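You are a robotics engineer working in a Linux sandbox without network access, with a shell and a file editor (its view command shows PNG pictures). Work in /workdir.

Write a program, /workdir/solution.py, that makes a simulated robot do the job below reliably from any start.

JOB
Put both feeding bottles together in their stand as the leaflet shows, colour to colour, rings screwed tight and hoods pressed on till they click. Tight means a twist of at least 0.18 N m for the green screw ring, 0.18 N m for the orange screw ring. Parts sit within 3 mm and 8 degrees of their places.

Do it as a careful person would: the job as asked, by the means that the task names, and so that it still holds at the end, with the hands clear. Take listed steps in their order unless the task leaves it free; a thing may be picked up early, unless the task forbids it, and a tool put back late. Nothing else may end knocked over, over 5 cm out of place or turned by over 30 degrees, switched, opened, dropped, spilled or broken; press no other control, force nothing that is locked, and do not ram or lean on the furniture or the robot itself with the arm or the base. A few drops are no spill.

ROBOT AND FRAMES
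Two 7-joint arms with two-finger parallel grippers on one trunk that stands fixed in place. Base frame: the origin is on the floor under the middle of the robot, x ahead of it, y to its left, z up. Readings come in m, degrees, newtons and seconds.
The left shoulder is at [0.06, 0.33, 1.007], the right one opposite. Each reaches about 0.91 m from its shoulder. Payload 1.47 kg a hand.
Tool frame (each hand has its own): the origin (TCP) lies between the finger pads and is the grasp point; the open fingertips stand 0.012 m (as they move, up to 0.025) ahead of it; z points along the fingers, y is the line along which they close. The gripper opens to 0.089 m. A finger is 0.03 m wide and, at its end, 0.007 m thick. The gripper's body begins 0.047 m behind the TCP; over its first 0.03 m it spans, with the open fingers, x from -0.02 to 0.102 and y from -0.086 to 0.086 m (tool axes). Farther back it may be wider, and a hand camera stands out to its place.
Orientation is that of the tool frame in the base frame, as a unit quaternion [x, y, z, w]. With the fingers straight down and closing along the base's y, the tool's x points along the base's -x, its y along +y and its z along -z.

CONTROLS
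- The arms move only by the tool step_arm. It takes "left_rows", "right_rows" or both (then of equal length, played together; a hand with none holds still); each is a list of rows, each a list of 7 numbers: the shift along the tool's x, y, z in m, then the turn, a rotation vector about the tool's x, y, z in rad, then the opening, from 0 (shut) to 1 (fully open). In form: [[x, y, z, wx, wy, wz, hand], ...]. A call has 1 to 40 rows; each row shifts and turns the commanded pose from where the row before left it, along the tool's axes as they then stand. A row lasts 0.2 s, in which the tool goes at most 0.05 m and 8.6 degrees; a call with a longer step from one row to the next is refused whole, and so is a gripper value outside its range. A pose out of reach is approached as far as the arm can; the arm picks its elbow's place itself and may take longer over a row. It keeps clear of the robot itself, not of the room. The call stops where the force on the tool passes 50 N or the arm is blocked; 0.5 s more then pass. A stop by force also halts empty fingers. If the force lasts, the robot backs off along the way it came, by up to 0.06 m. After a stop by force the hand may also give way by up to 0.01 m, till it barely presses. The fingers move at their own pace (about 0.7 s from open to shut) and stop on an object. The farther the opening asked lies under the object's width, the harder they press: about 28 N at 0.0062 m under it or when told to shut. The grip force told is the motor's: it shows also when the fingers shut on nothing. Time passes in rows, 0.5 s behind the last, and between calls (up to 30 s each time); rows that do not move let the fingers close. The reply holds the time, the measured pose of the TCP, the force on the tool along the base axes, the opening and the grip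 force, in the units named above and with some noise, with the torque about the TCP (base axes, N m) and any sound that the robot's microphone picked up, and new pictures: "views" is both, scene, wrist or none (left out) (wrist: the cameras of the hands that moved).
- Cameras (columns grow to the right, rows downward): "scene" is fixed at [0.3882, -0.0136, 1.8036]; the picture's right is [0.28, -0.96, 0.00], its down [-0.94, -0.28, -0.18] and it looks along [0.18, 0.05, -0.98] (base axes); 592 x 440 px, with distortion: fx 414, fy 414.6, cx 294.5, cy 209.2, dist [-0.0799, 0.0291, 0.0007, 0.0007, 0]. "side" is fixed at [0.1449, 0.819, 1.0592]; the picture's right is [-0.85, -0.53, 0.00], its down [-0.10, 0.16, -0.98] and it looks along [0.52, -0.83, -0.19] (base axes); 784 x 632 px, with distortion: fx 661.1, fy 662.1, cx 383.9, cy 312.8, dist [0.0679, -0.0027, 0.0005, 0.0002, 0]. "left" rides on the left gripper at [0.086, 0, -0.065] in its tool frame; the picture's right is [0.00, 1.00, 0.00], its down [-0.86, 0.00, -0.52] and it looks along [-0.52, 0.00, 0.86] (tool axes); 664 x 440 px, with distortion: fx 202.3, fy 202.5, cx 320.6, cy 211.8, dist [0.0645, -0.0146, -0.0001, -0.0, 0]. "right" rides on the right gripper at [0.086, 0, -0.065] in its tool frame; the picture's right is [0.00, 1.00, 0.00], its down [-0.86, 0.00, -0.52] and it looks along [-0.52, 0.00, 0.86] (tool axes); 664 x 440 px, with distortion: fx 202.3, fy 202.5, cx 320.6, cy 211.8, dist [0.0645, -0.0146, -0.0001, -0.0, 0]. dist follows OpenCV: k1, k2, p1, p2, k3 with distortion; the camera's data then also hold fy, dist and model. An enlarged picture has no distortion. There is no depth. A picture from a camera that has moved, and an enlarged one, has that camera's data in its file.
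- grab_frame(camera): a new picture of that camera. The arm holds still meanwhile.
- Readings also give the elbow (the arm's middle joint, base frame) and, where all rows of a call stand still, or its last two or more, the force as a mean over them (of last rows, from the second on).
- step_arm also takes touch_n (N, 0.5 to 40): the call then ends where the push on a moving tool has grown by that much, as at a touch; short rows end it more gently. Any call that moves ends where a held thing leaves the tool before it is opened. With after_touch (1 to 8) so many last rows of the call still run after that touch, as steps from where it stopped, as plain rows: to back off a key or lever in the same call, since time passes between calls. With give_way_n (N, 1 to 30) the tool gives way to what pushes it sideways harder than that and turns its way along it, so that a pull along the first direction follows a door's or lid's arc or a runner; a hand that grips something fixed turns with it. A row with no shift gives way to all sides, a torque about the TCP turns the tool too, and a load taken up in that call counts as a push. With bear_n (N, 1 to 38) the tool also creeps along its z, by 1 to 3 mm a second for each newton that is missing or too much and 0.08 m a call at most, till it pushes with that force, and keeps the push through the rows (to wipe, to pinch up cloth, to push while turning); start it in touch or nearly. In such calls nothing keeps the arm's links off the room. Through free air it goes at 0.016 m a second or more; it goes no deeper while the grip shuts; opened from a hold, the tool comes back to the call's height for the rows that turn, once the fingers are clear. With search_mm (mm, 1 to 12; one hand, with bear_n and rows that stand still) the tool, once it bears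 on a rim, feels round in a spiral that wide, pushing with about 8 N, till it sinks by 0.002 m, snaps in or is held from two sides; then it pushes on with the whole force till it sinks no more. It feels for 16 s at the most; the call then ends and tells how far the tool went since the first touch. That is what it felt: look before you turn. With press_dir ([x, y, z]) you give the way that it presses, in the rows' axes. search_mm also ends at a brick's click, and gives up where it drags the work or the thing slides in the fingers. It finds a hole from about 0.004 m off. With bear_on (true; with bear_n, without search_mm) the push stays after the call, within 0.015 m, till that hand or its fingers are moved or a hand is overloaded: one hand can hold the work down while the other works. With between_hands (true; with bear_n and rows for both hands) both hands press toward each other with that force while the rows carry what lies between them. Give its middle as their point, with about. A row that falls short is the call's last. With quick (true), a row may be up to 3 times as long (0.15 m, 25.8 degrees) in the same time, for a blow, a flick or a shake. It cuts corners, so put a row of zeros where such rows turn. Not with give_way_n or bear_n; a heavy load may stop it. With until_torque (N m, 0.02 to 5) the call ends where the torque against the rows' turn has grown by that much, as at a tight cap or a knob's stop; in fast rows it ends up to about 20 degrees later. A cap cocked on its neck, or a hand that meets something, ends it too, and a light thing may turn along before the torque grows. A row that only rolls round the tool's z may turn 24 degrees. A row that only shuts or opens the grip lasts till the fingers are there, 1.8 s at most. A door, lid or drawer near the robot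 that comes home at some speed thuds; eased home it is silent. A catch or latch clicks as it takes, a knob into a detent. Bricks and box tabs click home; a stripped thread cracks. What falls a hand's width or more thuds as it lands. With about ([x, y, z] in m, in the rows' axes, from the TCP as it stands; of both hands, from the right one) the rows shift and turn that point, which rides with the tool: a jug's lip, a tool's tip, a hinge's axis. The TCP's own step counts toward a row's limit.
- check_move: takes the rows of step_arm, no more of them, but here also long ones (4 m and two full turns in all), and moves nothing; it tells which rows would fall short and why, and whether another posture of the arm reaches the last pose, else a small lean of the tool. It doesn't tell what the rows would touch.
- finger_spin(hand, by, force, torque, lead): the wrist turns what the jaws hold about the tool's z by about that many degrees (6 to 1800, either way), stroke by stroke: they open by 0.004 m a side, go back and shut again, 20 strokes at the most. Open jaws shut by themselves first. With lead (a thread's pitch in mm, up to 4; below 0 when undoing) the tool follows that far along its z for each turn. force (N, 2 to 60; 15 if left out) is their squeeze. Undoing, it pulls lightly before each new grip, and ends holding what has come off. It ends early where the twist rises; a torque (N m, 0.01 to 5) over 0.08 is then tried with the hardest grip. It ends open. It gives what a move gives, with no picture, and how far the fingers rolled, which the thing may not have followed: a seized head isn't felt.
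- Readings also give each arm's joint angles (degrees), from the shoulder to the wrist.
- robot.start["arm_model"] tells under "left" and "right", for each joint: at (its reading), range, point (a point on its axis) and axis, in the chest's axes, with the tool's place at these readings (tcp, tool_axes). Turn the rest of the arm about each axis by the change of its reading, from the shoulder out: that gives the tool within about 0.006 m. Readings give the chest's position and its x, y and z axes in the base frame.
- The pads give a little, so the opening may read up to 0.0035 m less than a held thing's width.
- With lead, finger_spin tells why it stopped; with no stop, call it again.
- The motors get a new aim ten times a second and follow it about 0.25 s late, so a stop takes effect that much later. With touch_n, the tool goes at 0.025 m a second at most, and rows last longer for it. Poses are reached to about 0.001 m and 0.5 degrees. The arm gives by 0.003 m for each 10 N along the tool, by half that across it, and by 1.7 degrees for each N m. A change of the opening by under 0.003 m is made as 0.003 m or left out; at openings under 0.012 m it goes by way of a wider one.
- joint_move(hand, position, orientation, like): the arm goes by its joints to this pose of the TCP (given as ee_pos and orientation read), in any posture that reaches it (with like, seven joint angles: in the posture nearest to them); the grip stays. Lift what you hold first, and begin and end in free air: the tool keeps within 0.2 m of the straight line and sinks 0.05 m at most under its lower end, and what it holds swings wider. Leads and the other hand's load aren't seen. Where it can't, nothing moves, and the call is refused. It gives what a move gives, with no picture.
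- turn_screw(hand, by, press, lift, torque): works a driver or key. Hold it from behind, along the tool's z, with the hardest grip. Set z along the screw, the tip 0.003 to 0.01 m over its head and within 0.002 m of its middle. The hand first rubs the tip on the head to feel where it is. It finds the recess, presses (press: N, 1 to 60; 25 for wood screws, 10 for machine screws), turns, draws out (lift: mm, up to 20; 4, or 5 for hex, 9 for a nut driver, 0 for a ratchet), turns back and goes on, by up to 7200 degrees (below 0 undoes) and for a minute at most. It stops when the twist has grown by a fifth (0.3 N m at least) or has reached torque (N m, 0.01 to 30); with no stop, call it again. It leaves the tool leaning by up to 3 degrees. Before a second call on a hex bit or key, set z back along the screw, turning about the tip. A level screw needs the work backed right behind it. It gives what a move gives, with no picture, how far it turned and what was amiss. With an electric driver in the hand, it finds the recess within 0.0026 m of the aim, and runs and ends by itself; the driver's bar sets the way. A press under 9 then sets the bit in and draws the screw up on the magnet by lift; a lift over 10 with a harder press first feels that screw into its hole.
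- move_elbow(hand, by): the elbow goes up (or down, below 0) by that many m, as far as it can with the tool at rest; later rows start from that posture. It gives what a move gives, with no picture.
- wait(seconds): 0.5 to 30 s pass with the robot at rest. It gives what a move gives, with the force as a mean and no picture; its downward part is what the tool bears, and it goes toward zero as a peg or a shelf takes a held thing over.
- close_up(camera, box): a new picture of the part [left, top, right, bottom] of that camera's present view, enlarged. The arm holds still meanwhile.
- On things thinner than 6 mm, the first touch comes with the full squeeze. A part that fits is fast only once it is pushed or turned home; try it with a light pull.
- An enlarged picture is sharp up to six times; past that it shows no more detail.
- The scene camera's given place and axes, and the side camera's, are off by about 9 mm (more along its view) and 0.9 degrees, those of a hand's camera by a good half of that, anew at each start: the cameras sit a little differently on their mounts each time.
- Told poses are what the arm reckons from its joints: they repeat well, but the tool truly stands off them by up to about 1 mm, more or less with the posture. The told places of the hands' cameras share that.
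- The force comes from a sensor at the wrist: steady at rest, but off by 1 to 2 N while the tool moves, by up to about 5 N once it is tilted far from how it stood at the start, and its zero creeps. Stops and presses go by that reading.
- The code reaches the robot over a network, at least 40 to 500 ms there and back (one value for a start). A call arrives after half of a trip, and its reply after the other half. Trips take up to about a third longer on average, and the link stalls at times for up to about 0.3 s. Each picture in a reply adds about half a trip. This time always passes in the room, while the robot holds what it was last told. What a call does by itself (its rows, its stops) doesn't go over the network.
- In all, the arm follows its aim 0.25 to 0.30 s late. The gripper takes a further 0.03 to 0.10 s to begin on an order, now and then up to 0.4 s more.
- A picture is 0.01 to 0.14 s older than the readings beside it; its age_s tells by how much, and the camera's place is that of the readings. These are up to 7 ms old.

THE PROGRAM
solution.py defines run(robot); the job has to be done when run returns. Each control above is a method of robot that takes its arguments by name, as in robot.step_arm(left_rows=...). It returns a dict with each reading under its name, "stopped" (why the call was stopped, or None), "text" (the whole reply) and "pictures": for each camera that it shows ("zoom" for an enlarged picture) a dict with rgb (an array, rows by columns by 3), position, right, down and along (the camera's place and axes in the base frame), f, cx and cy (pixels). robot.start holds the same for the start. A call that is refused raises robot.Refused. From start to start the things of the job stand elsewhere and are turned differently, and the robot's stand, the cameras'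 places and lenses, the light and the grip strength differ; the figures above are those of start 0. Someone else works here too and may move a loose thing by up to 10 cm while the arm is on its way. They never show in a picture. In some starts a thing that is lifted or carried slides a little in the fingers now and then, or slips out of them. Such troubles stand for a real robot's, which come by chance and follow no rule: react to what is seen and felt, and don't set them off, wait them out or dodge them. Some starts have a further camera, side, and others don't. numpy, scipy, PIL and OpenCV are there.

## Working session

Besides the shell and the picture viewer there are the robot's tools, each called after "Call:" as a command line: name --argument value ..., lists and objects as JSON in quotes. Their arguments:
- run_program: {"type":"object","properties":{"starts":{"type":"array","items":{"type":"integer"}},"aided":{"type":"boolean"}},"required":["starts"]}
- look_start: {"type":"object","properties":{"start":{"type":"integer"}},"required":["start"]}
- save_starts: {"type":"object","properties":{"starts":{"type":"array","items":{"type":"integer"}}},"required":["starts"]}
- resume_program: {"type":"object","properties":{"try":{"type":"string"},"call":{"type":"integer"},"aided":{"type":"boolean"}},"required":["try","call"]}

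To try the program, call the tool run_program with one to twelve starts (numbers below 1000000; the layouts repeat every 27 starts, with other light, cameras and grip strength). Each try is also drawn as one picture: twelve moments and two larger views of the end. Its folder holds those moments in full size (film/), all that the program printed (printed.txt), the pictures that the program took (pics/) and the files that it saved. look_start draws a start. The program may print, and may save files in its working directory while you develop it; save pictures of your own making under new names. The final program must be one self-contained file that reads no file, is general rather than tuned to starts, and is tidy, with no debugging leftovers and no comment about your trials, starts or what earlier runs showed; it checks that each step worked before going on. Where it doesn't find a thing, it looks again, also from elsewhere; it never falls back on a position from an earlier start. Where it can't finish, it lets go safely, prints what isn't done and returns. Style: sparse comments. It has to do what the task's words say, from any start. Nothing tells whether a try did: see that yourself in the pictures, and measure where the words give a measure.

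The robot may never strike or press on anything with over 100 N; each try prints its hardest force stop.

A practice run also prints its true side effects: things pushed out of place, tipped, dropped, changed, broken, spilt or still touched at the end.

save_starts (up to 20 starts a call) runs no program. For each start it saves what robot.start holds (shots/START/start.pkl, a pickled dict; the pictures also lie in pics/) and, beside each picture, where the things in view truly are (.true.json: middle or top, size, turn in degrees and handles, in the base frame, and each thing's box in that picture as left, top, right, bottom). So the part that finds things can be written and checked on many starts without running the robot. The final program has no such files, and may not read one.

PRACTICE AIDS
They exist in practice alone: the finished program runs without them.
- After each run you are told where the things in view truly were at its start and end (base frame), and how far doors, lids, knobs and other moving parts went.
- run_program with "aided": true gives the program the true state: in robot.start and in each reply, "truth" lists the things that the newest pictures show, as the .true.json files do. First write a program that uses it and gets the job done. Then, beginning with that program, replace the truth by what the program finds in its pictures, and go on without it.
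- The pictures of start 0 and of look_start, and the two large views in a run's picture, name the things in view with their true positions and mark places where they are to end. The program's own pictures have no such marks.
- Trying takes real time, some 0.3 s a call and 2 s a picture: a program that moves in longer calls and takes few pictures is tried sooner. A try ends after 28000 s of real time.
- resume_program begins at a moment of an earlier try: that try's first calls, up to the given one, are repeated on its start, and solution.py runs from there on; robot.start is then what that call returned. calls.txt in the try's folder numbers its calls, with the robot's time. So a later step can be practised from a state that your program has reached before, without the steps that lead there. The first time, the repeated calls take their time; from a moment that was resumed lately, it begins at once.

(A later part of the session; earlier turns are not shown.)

```bash
cd /workdir && cat src/20_shapes.py src/60_rig.py
```

```text
# ---------------------------------------------------------------- shapes and things

def sample(image, uv):
    """Bilinear lookup at any array of (column, row) places."""
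    flat = uv.reshape(-1, 2).astype(np.float32)
    padded = np.zeros((len(flat) // 256 + 1, 256, 2), np.float32)
    padded.reshape(-1, 2)[:len(flat)] = flat
    found = cv2.remap(image, padded, None, cv2.INTER_LINEAR, borderMode=cv2.BORDER_REPLICATE)
    return found.reshape(-1, *image.shape[2:])[:len(flat)].reshape(uv.shape[:-1] + image.shape[2:])


class Lathe:
    """A solid of revolution about z. The profile's rows are r, z in mm and the paint from there on.

    With `creases`, its sharp rims count as edges even where both their faces show."""

    CELL, BORDER = 0.5 * MM, 0.03

    def __init__(self, *profile, creases=False):
        self.creases = creases
        self.paints = np.array([row[2] for row in itertools.accumulate(
            profile, lambda last, row: row if len(row) == 3 else (*row, last[2]))])
        self.starts = np.array([row[:2] for row in profile]) * MM
        self.steps = np.roll(self.starts, -1, 0) - self.starts
        self.normals = unit(self.steps[:, ::-1] * (1, -1))
        self.radius, self.height = self.starts.max(0)
        self.reach = np.hypot(self.radius, self.height / 2)
        self.real = self.starts[:, 0] + self.steps[:, 0] / 2 > 0
        r, z = np.meshgrid(np.arange(0, self.radius + self.BORDER, self.CELL),
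                           np.arange(-self.BORDER, self.height + self.BORDER, self.CELL))
        offset = np.stack([r, z], -1)[..., None, :] - self.starts
        share = np.clip(np.sum(offset * self.steps, -1) / np.sum(self.steps ** 2, -1), 0, 1)
        gaps = np.where(self.real, np.linalg.norm(offset - share[..., None] * self.steps, axis=-1), 1)
        level = (offset[..., 1] < 0) != (offset[..., 1] < self.steps[:, 1])
        behind = np.sum(offset * self.normals, -1) * self.steps[:, 1] < 0
        inside = np.sum(level & behind & self.real, -1) % 2
        self.field = (gaps.min(-1) * (1 - 2 * inside)).astype(np.float32)
        self.nearest = gaps.argmin(-1)
        self.balance = np.sum(inside * r * z) / np.sum(inside * r)
        rz = np.vstack([np.linspace(a, a + step, int(np.linalg.norm(step) / 0.012) + 1, endpoint=False)
                        for a, step, normal in zip(self.starts, self.steps, self.normals) if normal[0] >= 0])
        self.cloud = np.vstack([np.insert(rz, 1, 0, 1) @ turn(UP, degrees) for degrees in range(0, 360, 30)])

    def cells(self, points):
        return np.stack([np.hypot(points[..., 0], points[..., 1]), points[..., 2] + self.BORDER], -1) / self.CELL

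    def distance(self, points):
        cells = self.cells(points)
        within = np.clip(cells, 0, np.array(self.field.shape[::-1]) - 1)
        return sample(self.field, within) + 0.7 * self.CELL * np.linalg.norm(cells - within, axis=-1)

    def paint(self, points):
        r, z = np.clip(np.rint(self.cells(points)).astype(int), 0, np.array(self.field.shape[::-1]) - 1).T
        return self.paints[self.nearest[z, r]]

    def outline(self, eye):
        """Points on the rims and flanks that show as edges from the eye: place, tangent, outward side, paint."""
        def spun(rz, azimuth):
            r, z, azimuth = np.broadcast_arrays(rz[..., 0], rz[..., 1], azimuth)
            return np.stack([r * np.cos(azimuth), r * np.sin(azimuth), z], -1).reshape(-1, 3)

        found = []
        for i in np.flatnonzero(self.real):
            start, step, normal = self.starts[i], self.steps[i], self.normals[i]
            graze = (start @ normal - normal[1] * eye[2]) / (normal[0] * np.hypot(*eye[:2]) + 1e-12)
            count = int(np.linalg.norm(step) / (2.5 * MM))
            if abs(graze) < 1 and count and normal[0] > 0:
                places = start + step * (np.arange(count)[:, None] + 0.5) / count
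                azimuth = np.arctan2(eye[1], eye[0]) + np.arccos(graze) * np.array([[-1], [1]])
                found.append((spun(places, azimuth), spun(step + 0 * places, azimuth),
                              spun(normal + 0 * places, azimuth), [self.paints[i]] * (2 * count)))
            azimuth = np.arange(0, 2 * np.pi, 2.5 * MM / max(start[0], MM))
            rim, before = spun(start, azimuth), self.normals[i - 1]
            faces = [np.sum(spun(n, azimuth) * (eye - rim), 1) > 0 for n in (before, normal)]
            if before[0] * normal[1] - before[1] * normal[0] > 0.05 and start[0] > 0:
                edge, side = faces[0] | faces[1] if self.creases else faces[0] != faces[1], before + normal
                paint = np.where(faces[0], self.paints[i - 1], self.paints[i])
            else:
                edge = faces[0] & faces[1] & ({self.paints[i - 1], self.paints[i]} == {"own", "white"})
                side, paint = step * (1 if self.paints[i] == "white" else -1), np.full(len(rim), "own")
            found.append((rim[edge], np.cross(UP, rim)[edge], spun(side, azimuth)[edge], paint[edge]))
        return [np.concatenate(column) for column in zip(*found)]


class Blocks:
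    """A union of boxes; the rows are their middles and sizes in mm."""

    def __init__(self, *rows):
        rows = np.array(rows) * MM
        self.middles, self.halves = rows[:, :3], rows[:, 3:] / 2
        corner = (np.abs(self.middles) + self.halves).max(0)
        self.radius, self.height = np.hypot(*corner[:2]), corner[2]
        self.reach, self.balance = np.hypot(self.radius, self.height / 2), self.height
        self.cloud = np.vstack(self.middles + self.halves * lattice(*[(-1, 1)] * 3, 0)[:, None, :3])

    def distance(self, points):
        beyond = np.abs(points[..., None, :] - self.middles) - self.halves
        return (np.linalg.norm(np.maximum(beyond, 0), axis=-1) + np.minimum(beyond.max(-1), 0)).min(-1)

    def paint(self, points):
        return np.full(len(points), "white")


class Pile:
    """A socket and the parts on it, each posed in the socket's frame."""

    def __init__(self, *layers):
        self.layers, self.cloud = layers, np.vstack([layer.cloud for layer in layers])
        self.radius, self.balance = layers[0].shape.radius, layers[0].shape.balance
        self.height = max(layer.foot[2] + layer.shape.height for layer in layers)
        self.reach = np.hypot(self.radius, self.height / 2)

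    def distance(self, points):
        return np.min([layer.distance(points) for layer in self.layers], 0)

    def paint(self, points):
        nearest = np.argmin([layer.distance(points) for layer in self.layers], 0)
        return np.array([layer.paint(points) for layer in self.layers])[nearest, np.arange(len(points))]

    def outline(self, eye):
        # A bottle has play in its socket, so the socket counts only while it is empty.
        return [np.concatenate(column) for column in zip(*(layer.outline(eye) for layer in self.layers[1:] or self.layers))]


SHAPES = {
    "bottle": Lathe((0, 0, "own"), (25.5, 0), (27, 2), (27, 10.5, "white"), (27, 79.8, "own"), (27, 91, "white"),
                    (24.9, 97.7), (19.6, 103), (19.6, 110), (20.7, 110.1), (20.7, 118), (17, 118), (17, 3), (0, 3)),
    "vent tube": Lathe((0, 0, "own"), (3.3, 0), (4, 1), (4, 43.6), (16.5, 53.8), (16.5, 59), (20.4, 59), (20.4, 62.4),
                       (10.5, 62.4), (10.5, 71.8), (9, 74.4), (0, 74.4), creases=True),
    "teat": Lathe((14, 0, "own"), (20.2, 0), (20.2, 1.9), (15.6, 1.9), (15.6, 15.4), (13.2, 20.6), (5, 29.5), (5.7, 34),
                  (6.3, 37.5), (4, 42), (0, 42), (0, 24), (14, 15)),
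    "screw ring": Lathe((21, 0, "own"), (26, 0), (27.4, 1), (27.4, 12.2), (24.1, 14), (24.1, 19), (22.6, 21),
                        (16.5, 21), (16.5, 17.7), (21, 17.7)),
    "hood": Lathe((24.6, 0, "own"), (27.5, 0), (27.5, 30), (21.6, 44.7), (18.4, 48.4), (14, 50), (0, 50), (0, 48),
                  (15, 48), (24.6, 29)),
    "socket": Lathe((28, 8, "own"), (33.5, 8), (32.2, 34), (28.9, 34)),
    "plate": Blocks((0, 0, 4, 180, 88, 8)),
    "rack": Blocks((0, 0, 2, 132, 72, 4), (0, 0, 67, 120, 50, 4), (-58, 0, 34, 4, 50, 68), (58, 0, 34, 4, 50, 68)),
}
PAINTS = {"vent tube": "blue", "teat": "tan"}
# The leaflet's steps, each with the height over the table at which the part's foot comes to rest.
SEATS = {"bottle": 0.010, "vent tube": 0.068, "teat": 0.131, "screw ring": 0.1215, "hood": 0.131}
PITCH, THREAD, SPACING = 4 * MM, 6 * MM, 92 * MM


class Thing:
    """A shape with its pose, which is None while the thing has yet to be found."""

    def __init__(self, kind, colour, T=None, shape=None):
        self.kind, self.colour, self.shape = kind, colour, shape or SHAPES[kind]
        self.pose, self.last = T, None

    def __str__(self):
        return f"{self.colour} {self.kind}"

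    @property
    def foot(self):
        return self.pose[:3, 3]

    @property
    def axis(self):
        return self.pose[:3, 2]

    @property
    def middle(self):
        return self.foot + self.axis * self.shape.height / 2

    @property
    def cloud(self):
        return apply(self.pose, self.shape.cloud)

    def at(self, T):
        return Thing(self.kind, self.colour, T, self.shape)

    def lose(self):
        if self.pose is not None:
            self.pose, self.last = None, self.pose

    def local(self, points):
        return (points - self.foot) @ inverse(self.pose[:3, :3]).T

    def distance(self, points):
        return self.shape.distance(self.local(points))

    def paint(self, points):
        paints = self.shape.paint(self.local(points))
        return np.where(paints == "own", self.colour, paints)

    def outline(self, eye):
        points, tangents, sides, paints = self.shape.outline(self.local(eye))
        axes = self.pose[:3, :3].T
        return apply(self.pose, points), tangents @ axes, sides @ axes, np.where(paints == "own", self.colour, paints)


def gap_to(things, points, within):
    """Distance from the points to the nearest of the things, told only up to `within`."""
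    gap = np.array(np.broadcast_to(within, points.shape[:-1]), float)
    for thing in things:
        near = np.sum((points - thing.middle) ** 2, -1) < (thing.shape.reach + within) ** 2
        if near.any():
            gap[near] = np.minimum(gap[near], thing.distance(points[near]))
    return gap


# ---------------------------------------------------------------- moving the robot

class Hand:
    def __init__(self, start, name):
        self.name, self.side = name, 1 if name == "left" else -1
        self.arm, self.lens = Arm(start, name), start["pictures"][name]
        self.camera, self.wood = MOUNT, (0, 0)
        self.held = self.grip = self.grasp = self.haven = None
        self.read(start)
        self.aim, self.order = self.pose, FULL_OPENING
        self.aside, self.over_table = self.posture((0.36, 0.45, 1.08), 0), self.posture((0.45, 0.28, 1.03), 0)

    @property
    def parking(self):
        return self.over_table if self.held else self.aside

    def read(self, reply):
        position, quaternion, joints, self.force, self.torque, self.opening, self.pinch = (
            np.array(reply[f"{self.name}_{key}"])
            for key in ("ee_pos", "orientation", "joint angles", "wrist_force", "ft_torque", "opening", "grasp_force"))
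        self.pose, self.joints = pose(position, Rotation.from_quat(quaternion).as_matrix()), np.radians(joints)
        if self.held:
            self.held.pose = self.pose @ self.grip

    def posture(self, position, tilt):
        """Joint angles for a place on the hand's own side, with the camera outward."""
        return self.arm.postures(pose(np.multiply(position, (1, self.side, 1)), tool_axes(180, -tilt))[None])[0][0]

    def grips(self, grasp):
        """Whether the fingers have stopped on something of the grasp's width."""
        return self.pinch > 0.8 and max(grasp.width - 0.007, 0.003) < self.opening < grasp.width + 0.003

    def load(self, radius):
        return with_radii(apply(self.grip, self.held.shape.cloud), radius) if self.held else np.zeros((0, 4))

    def spheres(self):
        """The gripper and its load, in the tool frame."""
        return np.vstack([hand_spheres(self.opening), self.load(2 * MM)])

    def body(self, q):
        return np.vstack([carried(self.arm.forward(q), self.spheres()), self.arm.spheres(q)])


class Rig:
    def __init__(self, robot, scene):
        self.robot, self.scene, self.sounds = robot, scene, []
        self.hands = [Hand(robot.start, name) for name in HANDS]
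        self.setbacks, self.random = 0, np.random.default_rng(0)

    def chance(self, shape):
        return self.random.normal(0, 3 * self.setbacks, shape)

    def other(self, hand):
        return self.hands[hand is self.hands[0]]

    def call(self, control, **arguments):
        try:
            reply = getattr(self.robot, control)(**arguments)
        except self.robot.Refused as refusal:
            raise Trouble(f"{control} was refused: {refusal}") from None
        for hand in self.hands:
            if f"{hand.name}_ee_pos" in reply:
                hand.read(reply)
        self.sounds.append(str(reply.get("heard")))
        return reply

    def play(self, hand, path, **options):
        """Lead the tool through the poses, one a row; tells why it stopped early, if it did."""
        rows, aim = [], hand.aim
        for goal in path:
            # The robot takes four decimals, so each row makes up for the rounding of the last.
            step = inverse(aim) @ goal
            row = np.round([*step[:3, 3], *Rotation.from_matrix(step[:3, :3]).as_rotvec()], 4)
            aim = aim @ pose(row[:3], Rotation.from_rotvec(row[3:]).as_matrix())
            rows.append([*row.tolist(), min(hand.order / FULL_OPENING, 1)])
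        for first in range(0, len(rows), 40):
            stopped = self.call("step_arm", **{f"{hand.name}_rows": rows[first:first + 40]}, **options)["stopped"]
            if stopped:
                hand.aim = hand.pose
                if "left the tool" in stopped:
                    raise Trouble(stopped)
                return stopped
        hand.aim = aim
        return None

    def slide(self, hand, goal, step=0.03, **options):
        """Move the tool straight through free air."""
        stopped = self.play(hand, line(hand.aim, goal, step), **options)
        if stopped or np.linalg.norm((hand.pose - goal)[:3, 3]) > 5 * MM:
            hand.aim = hand.pose
            raise Trouble(stopped or f"the {hand.name} hand fell short")
        hand.aim = between(goal, hand.pose, 3)[0]

    def lower(self, hand, goal, slowly, stir=0):
        """Go down toward the goal, the last stretch slowly and in circles of this radius; tells whether it met something."""
        above = shifted(goal, UP * min(slowly, (hand.aim - goal)[2, 3] + stir))
        last = line(above, goal, MM / 3 if stir else MM)
        last = shifted(last, stir * turn(UP, 45 * np.arange(len(last)))[:, 0])
        return bool(self.play(hand, np.concatenate([line(hand.aim, above, 4 * MM), last]), touch_n=3.5))

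    def jaws(self, hand, width):
        hand.order = width
        self.play(hand, [hand.aim] * 2)

    def clearance(self, hand, q):
        """How clear the arm, its gripper and its load are of everything else at these joint angles."""
        tool, links = carried(hand.arm.forward(q), hand.spheres()), hand.arm.spheres(q)[..., 3:, :]
        every, other = np.concatenate([tool, links], -2), self.other(hand)
        return np.min([self.scene.room(every, [hand.held]), 2 * headroom(every),
                       apart(every, np.vstack([other.body(other.joints), TRUNK])) - 0.01], 0)

    def route(self, hand, goal):
        """Joint angles to pass through on a clear way to the goal."""
        ends = np.array([hand.joints, goal])
        tools, snug = hand.arm.forward(ends), self.clearance(hand, ends)

        @functools.cache
        def clear(a, b):
            q = np.linspace(nodes[a], nodes[b], 3 + int(np.abs(nodes[b] - nodes[a]).sum() / 0.05))
            way = np.linalg.norm(hand.arm.forward(q)[:, None, :3, 3] - tools[:, :3, 3], axis=-1)
            return np.all(self.clearance(hand, q) > np.minimum(0.025, (snug - MM + 0.15 * (way - 0.01)).min(1)))

        nodes, detours = [*ends, hand.parking, hand.posture((0.45, 0.2, 1.15), 0)], []
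        for q, tool in zip(ends, tools):
            inward = unit((hand.arm.shoulder - tool[:3, 3]) * (1, 1, 0))
            offsets = lattice((0, 0.04, 0.12), [0], (0.04, 0.1, 0.2), 0)[:, :3] @ np.array([inward, Y, UP])
            raised, reached = hand.arm.solve(shifted(tool, offsets), q, 10, posture=False)
            detours.append([()] + [(len(nodes) + k,) for k in range(reached.sum())])
            nodes += list(raised[reached])
        ways = [(0, *leave, *via, *arrive, 1) for leave, arrive in itertools.product(*detours) for via in ((), (2,), (3,))]
        for way in sorted(ways, key=lambda way: 0.3 * len(way) + np.abs(np.diff([nodes[k] for k in way], axis=0)).sum()):
            if all(clear(a, b) for a, b in zip(way, way[1:])):
                return [q for a, b in zip(way, way[1:]) for q in np.linspace(
                    nodes[a], nodes[b], 2 + int(np.abs(nodes[b] - nodes[a])[:6].max() / 1.3))[1:]]
        raise Trouble(f"the {hand.name} hand has no clear way")

    def travel(self, hand, goal):
        for q in self.route(hand, goal):
            self.swing(hand, q)
        self.call("wait", seconds=0.5)

    def swing(self, hand, q, splits=2):
        """Go straight through joint space; where the robot will not, in two halves."""
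        T = hand.arm.forward(q)
        try:
            stopped = self.call("joint_move", hand=hand.name, position=T[:3, 3].tolist(), like=np.degrees(q).tolist(),
                                orientation=Rotation.from_matrix(T[:3, :3]).as_quat().tolist())["stopped"]
        except Trouble:
            if not splits:
                raise
            for goal in ((hand.joints + q) / 2, q):
                self.swing(hand, goal, splits - 1)
            return
        hand.aim = hand.pose if stopped else T
        if stopped:
            raise Trouble(stopped)

    def park(self, hand):
        if np.linalg.norm((hand.arm.forward(hand.parking) - hand.pose)[:3, 3]) > 0.02:
            self.travel(hand, hand.parking)

    def blinds(self, hand, tool):
        """The spheres of the robot that may hide things from the hand's camera."""
        other = self.other(hand)
        return np.vstack([carried(tool, hand_spheres(hand.opening)[:-4]), carried(other.pose, hand_spheres(other.opening))])

    def sight(self, hand, tool):
        return Sight(hand.lens, tool @ hand.camera, self.blinds(hand, tool))

    def picture(self, hand, box):
        return self.call("close_up", camera=hand.name, box=[int(side) for side in box])["pictures"]["zoom"]

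    def view(self, hand, box):
        picture = self.picture(hand, box)
        axes = Rotation.from_matrix(np.column_stack([picture[key] for key in ("right", "down", "along")]))
        hand.pose = pose(picture["position"], axes.as_matrix()) @ inverse(MOUNT)
        if hand.held:
            hand.held.pose = hand.pose @ hand.grip
        return View(picture, hand.pose @ hand.camera, hand.wood, self.blinds(hand, hand.pose))

    def look(self, hand, things, margin=0.012):
        """An enlarged picture of the things."""
        sight = self.sight(hand, hand.pose)
        points = np.vstack([thing.cloud for thing in things])
        uv = np.clip(sight.project(points[:, None] + margin * np.vstack([sight.axes.T[:2], -sight.axes.T[:2]])), 0, sight.size)
        low, high = uv.min((0, 1)), uv.max((0, 1))
        half = sight.size / 2 * max(1 / 6, *(high - low) / sight.size)
        middle = np.clip((low + high) / 2, half, sight.size - half)
        return self.view(hand, [*middle - half, *middle + half])

    def calibrate(self, hand):
        """Find how the camera truly sits on the gripper."""
        for place in ((0.68, 0.14, 1.08), (0.62, 0.05, 1.08), (0.58, 0.2, 1.1)):
            self.travel(hand, hand.posture(place, 45))
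            pictures, widths = [], []
            for width in (0.3 * FULL_OPENING, FULL_OPENING):
                self.jaws(hand, width)
                pictures.append(self.picture(hand, [170, 225, 470, 424]))
                widths.append(hand.opening)
            camera, support = calibrate(pictures, widths)
            if support > 0.85:
                return camera
        raise Trouble(f"the {hand.name} camera does not show the fingers clearly")
```

```bash
cd /workdir && cat src/30_vision.py src/40_survey.py
```

```text
# ---------------------------------------------------------------- seeing

MOUNT = pose((0.0863, 0, -0.065), turn(Y, -31.13) @ turn(UP, 90))


def merit(rated):
    return rated[0]


def ramp(value, low, high):
    return np.clip((value - low) / (high - low), 0, 1)


def chroma(image):
    return -np.diff(np.log(image + 8.0), axis=-1)


def painted(inside, outside):
    """How much an edge is trusted, by the share of the right paint on its two sides."""
    return 0.08 + 0.92 * inside * (1 - 0.75 * outside)


class Sight:
    """A pinhole camera with the picture's lens data, and the spheres of the robot that stand in its way."""

    def __init__(self, picture, camera, robot):
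        self.axes, self.eye, self.robot = camera[:3, :3], camera[:3, 3], robot
        self.f, self.centre = picture["f"], np.array([picture["cx"], picture["cy"]])
        self.size = np.array(picture["rgb"].shape[1::-1])

    def project(self, points):
        local = (points - self.eye) @ self.axes
        return self.centre + self.f * local[..., :2] / np.maximum(local[..., 2:], MM)

    def frames(self, points):
        uv = self.project(points)
        above_palm = uv[..., 1] < self.centre[1] + 0.82 * self.f
        return np.all((uv > 3) & (uv < self.size - 4), -1) & above_palm

    def shows(self, points, things):
        """Which points lie in the picture with neither the robot nor the things before them."""
        rays, depth = unit(points - self.eye), np.linalg.norm(points - self.eye, axis=1)
        centres, radii = self.robot[:, :3] - self.eye, self.robot[:, 3] + 1.5 * MM
        ahead = np.minimum(np.maximum(rays @ centres.T, 0), depth[:, None])
        free = self.frames(points) & np.all(np.sum(centres ** 2, 1) - (2 * rays @ centres.T - ahead) * ahead > radii ** 2, 1)
        for thing in things:
            toward, reach = thing.middle - self.eye, thing.shape.reach
            near = free & (np.linalg.norm(np.cross(rays, toward), axis=1) < reach)
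            if near.any():
                steps = np.clip(rays[near, None] @ toward + np.arange(-reach, reach, 2 * MM), 0, depth[near, None] - 1.5 * MM)
                free[near] = thing.distance(self.eye + steps[..., None] * rays[near, None]).min(1) > -0.1 * MM
        return free


class View(Sight):
    """An enlarged picture, with its colours sorted into paints by how they differ from the table's wood."""

    def __init__(self, picture, camera, wood=(0, 0), robot=np.zeros((0, 4))):
        super().__init__(picture, camera, robot)
        self.image = cv2.GaussianBlur(picture["rgb"].astype(np.float32), (0, 0), 1)
        red, yellow = np.moveaxis(chroma(self.image) - np.float32(wood), -1, 0)
        warm, lime = (red + yellow) / 2, yellow - red
        bright = self.image.max(-1)
        light = bright / np.median(bright)
        glare = ramp(bright, 240, 250) * ramp(light, 1.05, 1.2)
        blue = ramp(yellow, -0.19, -0.32) * ramp(red, -0.36, -0.48)
        self.paints = {
            "blue": blue,
            "green": ramp(lime, 0.28, 0.48) * ramp(red, -0.15, -0.3) * ramp(yellow, -0.22, -0.07),
            "orange": (ramp(red + 0.14 * glare, 0.03, 0.14) * ramp(yellow, -0.19, -0.06) * ramp(lime, -0.47, -0.32)
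                       * ramp(light, 0.35, 0.6)),
            "tan": ramp(lime, 0.06, 0.14) * ramp(lime, 0.43, 0.33) * ramp(red, 0.14, 0.07) * (1 - blue),
            "white": ramp(warm, -0.13, -0.21) * ramp(np.abs(lime), 0.25, 0.15) * (1 - blue) * ramp(light, 0.45, 0.65),
            "wood": ramp(np.abs(warm), 0.19, 0.11) * ramp(np.abs(lime), 0.2, 0.12) * (1 - glare)}

    def lenient(self):
        """The view with all that stands out from the wood around it taken for orange and tan, which glare can wash out."""
        contrast = np.log(self.image + 8) - np.log(cv2.medianBlur(self.image.astype(np.uint8), 101) + np.float32(8))
        odd = np.maximum(ramp(contrast[..., 0], 0.06, 0.2), ramp(contrast[..., 0] - contrast[..., 2], 0.12, 0.3))
        odd *= np.prod([1 - self.paints[paint] for paint in ("blue", "green", "white")], 0)
        view = copy.copy(self)
        view.paints = dict(self.paints, orange=odd, tan=odd)
        return view

    def share(self, points, paints):
        """How much each point's pixel looks like its paint; the points' last but one axis runs with the paints."""
        uv, found = self.project(points), np.zeros(points.shape[:-1])
        for paint in np.unique(paints):
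            found[..., paints == paint] = sample(self.paints[paint], uv[..., paints == paint, :])
        return found

    def normals(self, points, tangents, sides):
        normals = unit(np.cross(tangents, points - self.eye))
        return normals * np.where(np.sum(normals * sides, 1) < 0, -1, 1)[:, None]

    def edges(self, points, normals, paints, span):
        """The offset along each normal to the best edge within the span, a trust in it, and the size of a pixel."""
        pixel = MM / np.maximum(np.linalg.norm(self.project(points + MM * normals) - self.project(points), axis=1), 0.1)
        half = int(max(2, span / np.median(pixel)))
        offsets = np.arange(-half - 3, half + 4)[:, None] * pixel
        line = points + offsets[..., None] * normals
        colours = sample(self.image, self.project(line))
        slope = np.linalg.norm(colours[3:-1] - colours[1:-3], axis=-1)
        peak = (slope[1:-1] >= slope[:-2]) & (slope[1:-1] > slope[2:])
        trust = peak * (1 - np.exp(-slope[1:-1] / 25))
        if paints is not None:
            share = self.share(line, paints)
            trust *= painted(share[:-6], share[6:])
        best, each = np.argmax(trust * (1 - 0.4 * np.linspace(-1, 1, len(trust))[:, None] ** 2), 0), np.arange(len(points))
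        before, at, after = (slope[best + k, each] for k in range(3))
        fine = np.clip((before - after) / np.minimum(2 * (before - 2 * at + after), -1e-6), -0.5, 0.5)
        return offsets[best + 3, each] + fine * pixel, trust[best, each], pixel


def fit(T, pivot, outline, views, spread, axes=np.eye(3), spans=(3, 2, 1, 0.6)):
    """Move the pose T till its outline lies on the pictures' edges.

    `outline(T, view)` gives points, tangents, outward sides and paints. `spread` is how far the pose may
    be off along (mm) and about (degrees) the given axes through the pivot. Returns the pose and the share
    of the outline that the pictures bear out."""
    spread = np.array(spread, float) * np.repeat([MM, np.pi / 180], 3) + 1e-9
    state, moved, support = np.zeros(6), T, 0.0
    for span in np.array(spans) * MM:
        rows = []
        for view in views:
            points, tangents, sides, paints = outline(moved, view)
            if len(points) > 5:
                normals = view.normals(points, tangents, sides)
                lever = np.cross(points - pivot - axes @ state[:3], normals)
                rows.append((np.hstack([normals @ axes, lever @ axes]), *view.edges(points, normals, paints, span)))
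        if not rows:
            return T, 0.0
        J, offsets, trust, pixel = (np.concatenate(column) for column in zip(*rows))
        noise, step = 0.4 * pixel + 0.1 * MM, np.zeros(6)
        for width in (1, 0.7, 0.5, 0.35, 0.35):
            weight = trust / (1 + ((offsets - J @ step) / np.maximum(width * span, noise)) ** 2) ** 2 / (2 * noise) ** 2
            step = np.linalg.solve(J.T @ (weight[:, None] * J) + np.diag(spread ** -2),
                                   J.T @ (weight * offsets) - state / spread ** 2)
        state += step
        moved = shifted(about(pivot, Rotation.from_rotvec(axes @ state[3:]).as_matrix()) @ T, axes @ state[:3])
        support = np.mean((np.abs(offsets - J @ step) < 3 * noise) & (trust > 0.03))
    return moved, support


def visible_outline(thing, sight, others):
    found = thing.outline(sight.eye)
    seen = sight.shows(found[0] + 0.3 * MM * unit(found[2]), [thing, *others])
    return [column[seen] for column in found]


def fit_thing(thing, views, others, spread, **options):
    T, support = fit(thing.pose, thing.middle, lambda T, view: visible_outline(thing.at(T), view, others),
                     views, spread, **options)
    return thing.at(T), support


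def finger_outline(width):
    """The straight edges of the fingers that the hand camera sees: points, tangents, outward sides (tool frame)."""
    edges = [((15.32, 3, -2.2), (15.32, 5.5, -2.2), 3), ((15.32, 7.03, -4), (15.32, 7.03, -15), 10),
             ((11, 0.08, -1.03), (-11, 0.08, -1.03), 14), ((-15.29, 0.08, -7), (-15.29, 0.08, -29), 14),
             ((7.22, 14, -13), (7.22, 14, -23), 8), ((7.22, 11.5, -11.2), (7.22, 13.2, -11.2), 2)]
    lines = [np.linspace(*edge) * MM for edge in edges]
    points, tangents = np.vstack(lines), np.vstack([np.gradient(line, axis=0) for line in lines])
    finger = np.array([points + (0, width / 2, fingertip(width)), tangents, points - (0, 0.004, -0.017)])
    return np.concatenate([finger, finger * (1, -1, 1)], 1)


def calibrate(pictures, widths):
    """The hand camera's true pose on the tool, from pictures of the fingers at these openings."""
    outlines = {View(picture, MOUNT): finger_outline(width) for picture, width in zip(pictures, widths)}
    shifts, score = lattice(*[np.arange(-15, 16) * MM] * 3, 0)[:, None, :3], 0
    for view, outline in outlines.items():
        points, tangents, sides = outline[:, ::2]
        normals = view.normals(points, tangents, sides) * MM
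        light = cv2.GaussianBlur(np.log(view.image.max(-1) + 10), (0, 0), 1.7)
        inner, outer = (sample(light, view.project(shifts + points + side * normals)) for side in (-1, 1))
        score += np.clip(outer - inner, -0.5, 0.5).mean(1)

    def outline(T, view):
        points, tangents, sides = outlines[view]
        seen = view.frames(apply(T, points))
        return apply(T, points)[seen], tangents[seen] @ T[:3, :3].T, sides[seen], None

    T, support = fit(pose(shifts[score.argmax(), 0]), MOUNT[:3, 3], outline, list(outlines), (4, 4, 4, 0.35, 0.35, 0.35),
                     spans=(2, 1.5, 1, 0.7, 0.5, 0.5))
    return inverse(T) @ MOUNT, support


def stencil(thing, view, others):
    """Points in space that should show each paint of the thing, and points just beside it that should not."""
    reach = thing.shape.reach + 6 * MM
    across = np.arange(-reach, reach, np.clip(reach / 17, 2 * MM, 4.5 * MM))
    targets = apply(along(thing.middle, thing.middle - view.eye), lattice(across, across, [0], 0)[:, :3])
    rays = unit(targets - view.eye)
    points = targets - reach * rays
    closest, least = points.copy(), np.ones(len(rays))
    for _ in range(22):
        gap = thing.distance(points)
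        closest[gap < least], least = points[gap < least], np.minimum(gap, least)
        points += np.where(gap < 0.3 * MM, 0, np.maximum(gap, MM))[:, None] * rays
    keep = (least < 0.3 * MM) | ((least > MM) & (least < 6 * MM))
    keep[keep] = view.shows(closest[keep], others)
    return closest[keep], thing.paint(closest[keep]), least[keep] < 0.3 * MM


def match(thing, views, others, shifts=np.zeros((1, 3))):
    """How well the thing, moved by each shift, covers its colours in the pictures: 1 at best, -1 if unseen."""
    rows = []
    for view in views:
        points, paints, inside = stencil(thing, view, others)
        rows.append((view.share(points + shifts[:, None], paints).T, paints, inside))
    share, paints, inside = (np.concatenate(column) for column in zip(*rows))
    if inside.sum() < 25 or inside.all():
        return np.full(len(shifts), -1.0)
    kinds = [inside & (paints == paint) for paint in np.unique(paints[inside])]
    covers = [np.log(share[kind].mean(0) + 0.02) for kind in kinds]
    return np.exp(np.average(covers, 0, [np.sqrt(kind.sum()) for kind in kinds])) - share[~inside].mean(0)


def search(thing, views, others, pivot, turns, span, axes=np.eye(3)):
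    """The best of these turns about the axes' z and of the shifts across it: the score and the thing so moved."""
    steps = np.linspace(-span, span, 9)
    shifts, best = lattice(steps, steps, [0], 0)[:, :3] @ axes.T, (-1.0, thing)
    for degrees in turns:
        turned = about(pivot, turn(axes[:, 2], degrees)) @ thing.pose
        scores = match(thing.at(turned), views, others, shifts)
        if scores.max() > best[0]:
            best = scores.max(), thing.at(shifted(turned, shifts[scores.argmax()]))
    return best


def traces(thing, view, others, pivot, turns, span, axes):
    """The thing turned about the axes' z and shifted across it, in the few ways that best put its outline on edges."""
    steps = np.arange(-span, span + MM / 2, MM)
    shifts, trials, scores = lattice(steps, steps, [0], 0)[:, :3] @ axes.T, [], []
    for degrees in turns:
        trials.append(about(pivot, turn(axes[:, 2], degrees)) @ thing.pose)
        points, tangents, sides, paints = visible_outline(thing.at(trials[-1]), view, others)
        across = 0.7 * MM * view.normals(points, tangents, sides)
        inner, outer = (points + shifts[:, None] + side * across for side in (-1, 1))
        slope = np.linalg.norm(sample(view.image, view.project(outer)) - sample(view.image, view.project(inner)), axis=-1)
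        trust = (1 - np.exp(-slope / 25)) * np.sqrt(painted(view.share(inner, paints), view.share(outer, paints)))
        scores.append(np.sum(trust - 0.15, 1).reshape(len(steps), -1))
    scores = np.array(scores)
    peaks = np.flatnonzero(scores == ndimage.maximum_filter(scores, 3))
    return [thing.at(shifted(trials[k // len(shifts)], shifts[k % len(shifts)])) for k in peaks[np.argsort(-scores.flat[peaks])[:8]]]


# ---------------------------------------------------------------- surveying the table

CELL, TALLEST, FRONT, FAINT = 0.005, 0.27, 0.37, 0.15
GRID = np.stack(np.meshgrid(np.arange(0.2, 1.15, CELL), np.arange(-0.8, 0.7, CELL), [TABLE], indexing="ij"), -1)[:, :, 0]


def leaning(shape, degrees):
    """The shape on the table with its axis tilted this far and its weight over the origin."""
    axes = turn(Y, degrees)
    return pose((-axes[0, 2] * shape.balance, 0, TABLE - (shape.cloud @ axes[2]).min()), axes)


def resting_ways(shape):
    """The attitudes in which a shape stays on the table, its base first."""
    if not isinstance(shape, Lathe):
        return [pose((0, 0, TABLE))]
    rim = np.vstack([shape.starts, shape.starts * (-1, 1)])
    leans = []
    for *normal, depth in ConvexHull(rim).equations:
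        feet = rim[np.abs(rim @ normal + depth) < 1e-6]
        side = (feet - (0, shape.balance)) @ (-normal[1], normal[0])
        if normal[0] > -1e-6 and side.min() < -2 * MM and side.max() > 2 * MM and np.ptp(side) > 0.3 * shape.height:
            leans.append(abs(np.degrees(np.arctan2(normal[0], -normal[1]))))
    return [leaning(shape, lean) for lean in sorted(leans)]


def wood_colour(view):
    """The commonest colour of the table right before the robot."""
    near = GRID[(np.abs(GRID[..., :2] - (0.48, -0.03)) < (0.1, 0.25)).all(-1)]
    return np.median(chroma(sample(view.image, view.project(near[view.frames(near)]))), 0)


def best_views(views, point, count):
    framed = [view for view in views if view.frames(point + lattice(*[(-0.02, 0.02)] * 3, 0)[:, :3]).all()]
    return sorted(framed, key=lambda view: np.linalg.norm(view.eye - point))[:count]


def blobs(views, thing, count):
    """Places on the table over which the thing's main paint gathers in all views."""
    points = GRID + UP * (thing.foot[2] + thing.axis[2] * thing.shape.balance - TABLE)
    paint = "white" if thing.kind == "bottle" else thing.colour
    framed = [view.frames(points) for view in views]
    total = sum(seen * sample(view.paints[paint], view.project(points)) for view, seen in zip(views, framed))
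    cover, size = (total / np.maximum(sum(framed), 1.3)) ** 2, min(thing.shape.radius, 0.045) / CELL
    score = ndimage.uniform_filter(cover, int(2 * size)) - 1.3 * ndimage.uniform_filter(cover, int(3.5 * size))
    score = ndimage.gaussian_filter(score, 1)
    peaks = (score == ndimage.maximum_filter(score, 9)) & (score > 0.01) & (np.hypot(*GRID.T[:2]).T < 1)
    return GRID[peaks][np.argsort(-score[peaks])[:count]] - UP * TABLE


def settle(thing, views, others, span):
    """Search round the thing's place on the table, coarsely first; the score and the thing so moved."""
    turning = thing.kind == "rack" or abs(thing.axis[2]) < 0.99
    for turns in (range(-84, 85, 12), (-8, -4, 0, 4, 8), (-2, 0, 2)):
        pivot = thing.foot + thing.axis * thing.shape.balance
        score, thing = search(thing, views, others, pivot, turns if turning else [0], span)
        span /= 3.5
        if score < FAINT:
            break
    return score, thing


def refine(thing, views, others, spread=3):
    """Fit a thing that rests on the table; one that lies may also turn and rock."""
    lying = abs(thing.axis[2]) < 0.99
    return fit_thing(thing, views, others, (spread, spread, 2, 5, 5, 5) if lying else (spread, spread, 0, 0, 0, 0))


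def rating(score, support, views):
    """One figure for colours and edges; what few views show may be a picture on a leaflet."""
    return np.sqrt(max(score, 0)) * support ** 2 * min(1, (1 + len(views)) / 4)


def sightings(thing, views, known, guesses):
    """The places near the guessed poses where the thing may rest, each with a rating."""
    found = []
    for trial in map(thing.at, guesses):
        near = best_views(views, trial.middle, 4)
        if near and not any(overlap(trial, other) for other in known):
            score, trial = settle(trial, near, known, 0.018)
            if score > FAINT:
                trial, support = (trial, score ** 2) if thing.kind == "rack" else refine(trial, near, known)
                found.append((rating(score, support, near), trial))
    return found


def seat_pose(part, stack):
    return shifted(stack.pose, SEATS[part.kind] * UP)


def seated(part, stack, within):
    miss = part.middle - part.at(seat_pose(part, stack)).middle
    return max(np.hypot(*miss[:2]), abs(miss[2])) < within and angle(part.axis, UP) < 2 * within / MM


def next_kind(stack):
    return [*SEATS, None][len(stack.shape.layers) - 1] if stack.kind == "stack" else None


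def perch(part, stack, views, known):
    """How the part may sit on the stack, seated or askew, with a rating."""
    seat = part.at(seat_pose(part, stack))
    near, steps = best_views(views, seat.middle, 4), np.arange(-4, 5) * 3 * MM
    shifts, score, trial = lattice(steps, steps, np.arange(6) * 4 * MM, 0)[:, :3], 0, seat
    for tilt, heading in [(0, 0), *itertools.product((12, 25, 40), range(0, 360, 45))] if near else ():
        tilted = about(seat.middle, turn(turn(UP, heading) @ X, tilt)) @ seat.pose
        scores = match(part.at(tilted), near, known, shifts) - tilt / 500
        if scores.max() > score:
            score, trial = scores.max(), part.at(shifted(tilted, shifts[scores.argmax()]))
    trial, support = fit_thing(trial, near, known, (3, 3, 3, 6, 6, 0))
    return rating(score, support, near), trial


def overlap(thing, other):
    perched = thing.kind != other.kind == "stack" and thing.cloud[:, 2].min() > TABLE + 0.007
    return not perched and np.linalg.norm((thing.middle - other.middle)[:2]) < 0.022


def conflict(thing, other):
    if thing.kind == other.kind == "stack":
        return abs(np.linalg.norm(thing.foot - other.foot) - SPACING) > 7 * MM
    return overlap(thing, other)


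def locate(wanted, views, known, upright=False, least=0.19):
    """Give the wanted things the best-rated places that nothing else has taken."""
    known, rated = list(known), []
    for thing in {str(thing): thing for thing in wanted}.values():
        # A vent tube rocks on its flange, and may be propped up by a neighbour.
        propped = [leaning(thing.shape, lean) for lean in (88, 102) if thing.kind == "vent tube"]
        ways = resting_ways(thing.shape)[:1 if upright else None] + propped
        ways += [pose(axes=turn(UP, 180)) @ way for way in ways if abs(way[2, 2]) < 0.99]
        guesses = [shifted(way, place) for way in ways for place in blobs(views, thing.at(way), 10)]
        rated += sightings(thing, views, known, guesses)
    for thing in wanted:
        if thing.last is not None:
            steps = np.arange(-3, 4) * 0.03 if thing.kind == "stack" else [0]
            rated += sightings(thing, views, known, shifted(thing.last, lattice(steps, steps, [0], 0)[:, :3]))
            rated += [perch(thing, stack, views, known) for stack in known if next_kind(stack) == thing.kind]
    for rated_at, trial in sorted(rated, key=merit, reverse=True):
        thing = next((thing for thing in wanted if thing.pose is None and str(thing) == str(trial)), None)
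        if thing and rated_at > least and not any(conflict(trial, other) for other in known):
            thing.pose = trial.pose
            known.append(thing)


def unexplained(view, things):
    """Two maps of the picture: bare wood, and what is neither wood, nor the robot, nor one of the things."""
    taken = np.zeros(view.size[::-1], np.uint8)
    for thing in things:
        outline = cv2.convexHull(np.clip(view.project(thing.cloud), -5e3, 5e3).astype(np.int32))
        cv2.fillConvexPoly(taken, outline, 1)
    for *centre, radius in np.vstack([view.robot, TRUNK]):
        depth = (centre - view.eye) @ view.axes[:, 2]
        if depth > radius:
            cv2.circle(taken, view.project(np.array(centre)).astype(int).tolist(), int(1.4 * view.f * radius / depth), 1, -1)
    taken = cv2.dilate(taken, np.ones((11, 11), np.uint8)) > 0
    patches, _ = ndimage.label(ndimage.binary_opening(view.paints["wood"] > 0.4, iterations=2) | taken)
    wood = (patches > 0) & (np.bincount(patches.ravel())[patches] > 8000)
    return np.stack([wood & ~taken, ~wood & ~taken], -1).astype(np.float32)


def clutter_heights(views, things):
    """How high everything else on the table may stand over each cell of the grid."""
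    maps = [unexplained(view, things) for view in views]

    def filled(cells, level, witnesses):
        points, cells = GRID[cells] + UP * level, cells.copy()
        wood, strange = sum(view.frames(points)[:, None] * sample(found, view.project(points))
                            for view, found in zip(views, maps)).T
        cells[cells] = (wood < 0.5) & (strange > witnesses - 0.5)
        return ndimage.binary_opening(cells, np.ones((3, 3)))

    standing = filled(GRID[..., 0] > FRONT, 0, 2)
    groups, _ = ndimage.label(standing)
    wide = [k for k, box in enumerate(ndimage.find_objects(groups), 1) if (box[1].stop - box[1].start) * CELL > 0.28]
    # The wide ones are leaflets, which lean back from their front edge.
    leaflets = np.maximum.accumulate(np.isin(groups, wide), 0)
    heights = np.minimum(1.75 * CELL * np.cumsum(leaflets, 0), TALLEST)
    standing &= ~leaflets
    for level in np.arange(0.01, TALLEST, 0.01):
        heights[standing] = np.maximum(heights[standing], level)
        overhang = filled(ndimage.binary_dilation(standing, np.ones((3, 3))), level, 2) if level < 0.07 else False
        standing = filled(standing, level, 0) | overhang
    return heights
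```

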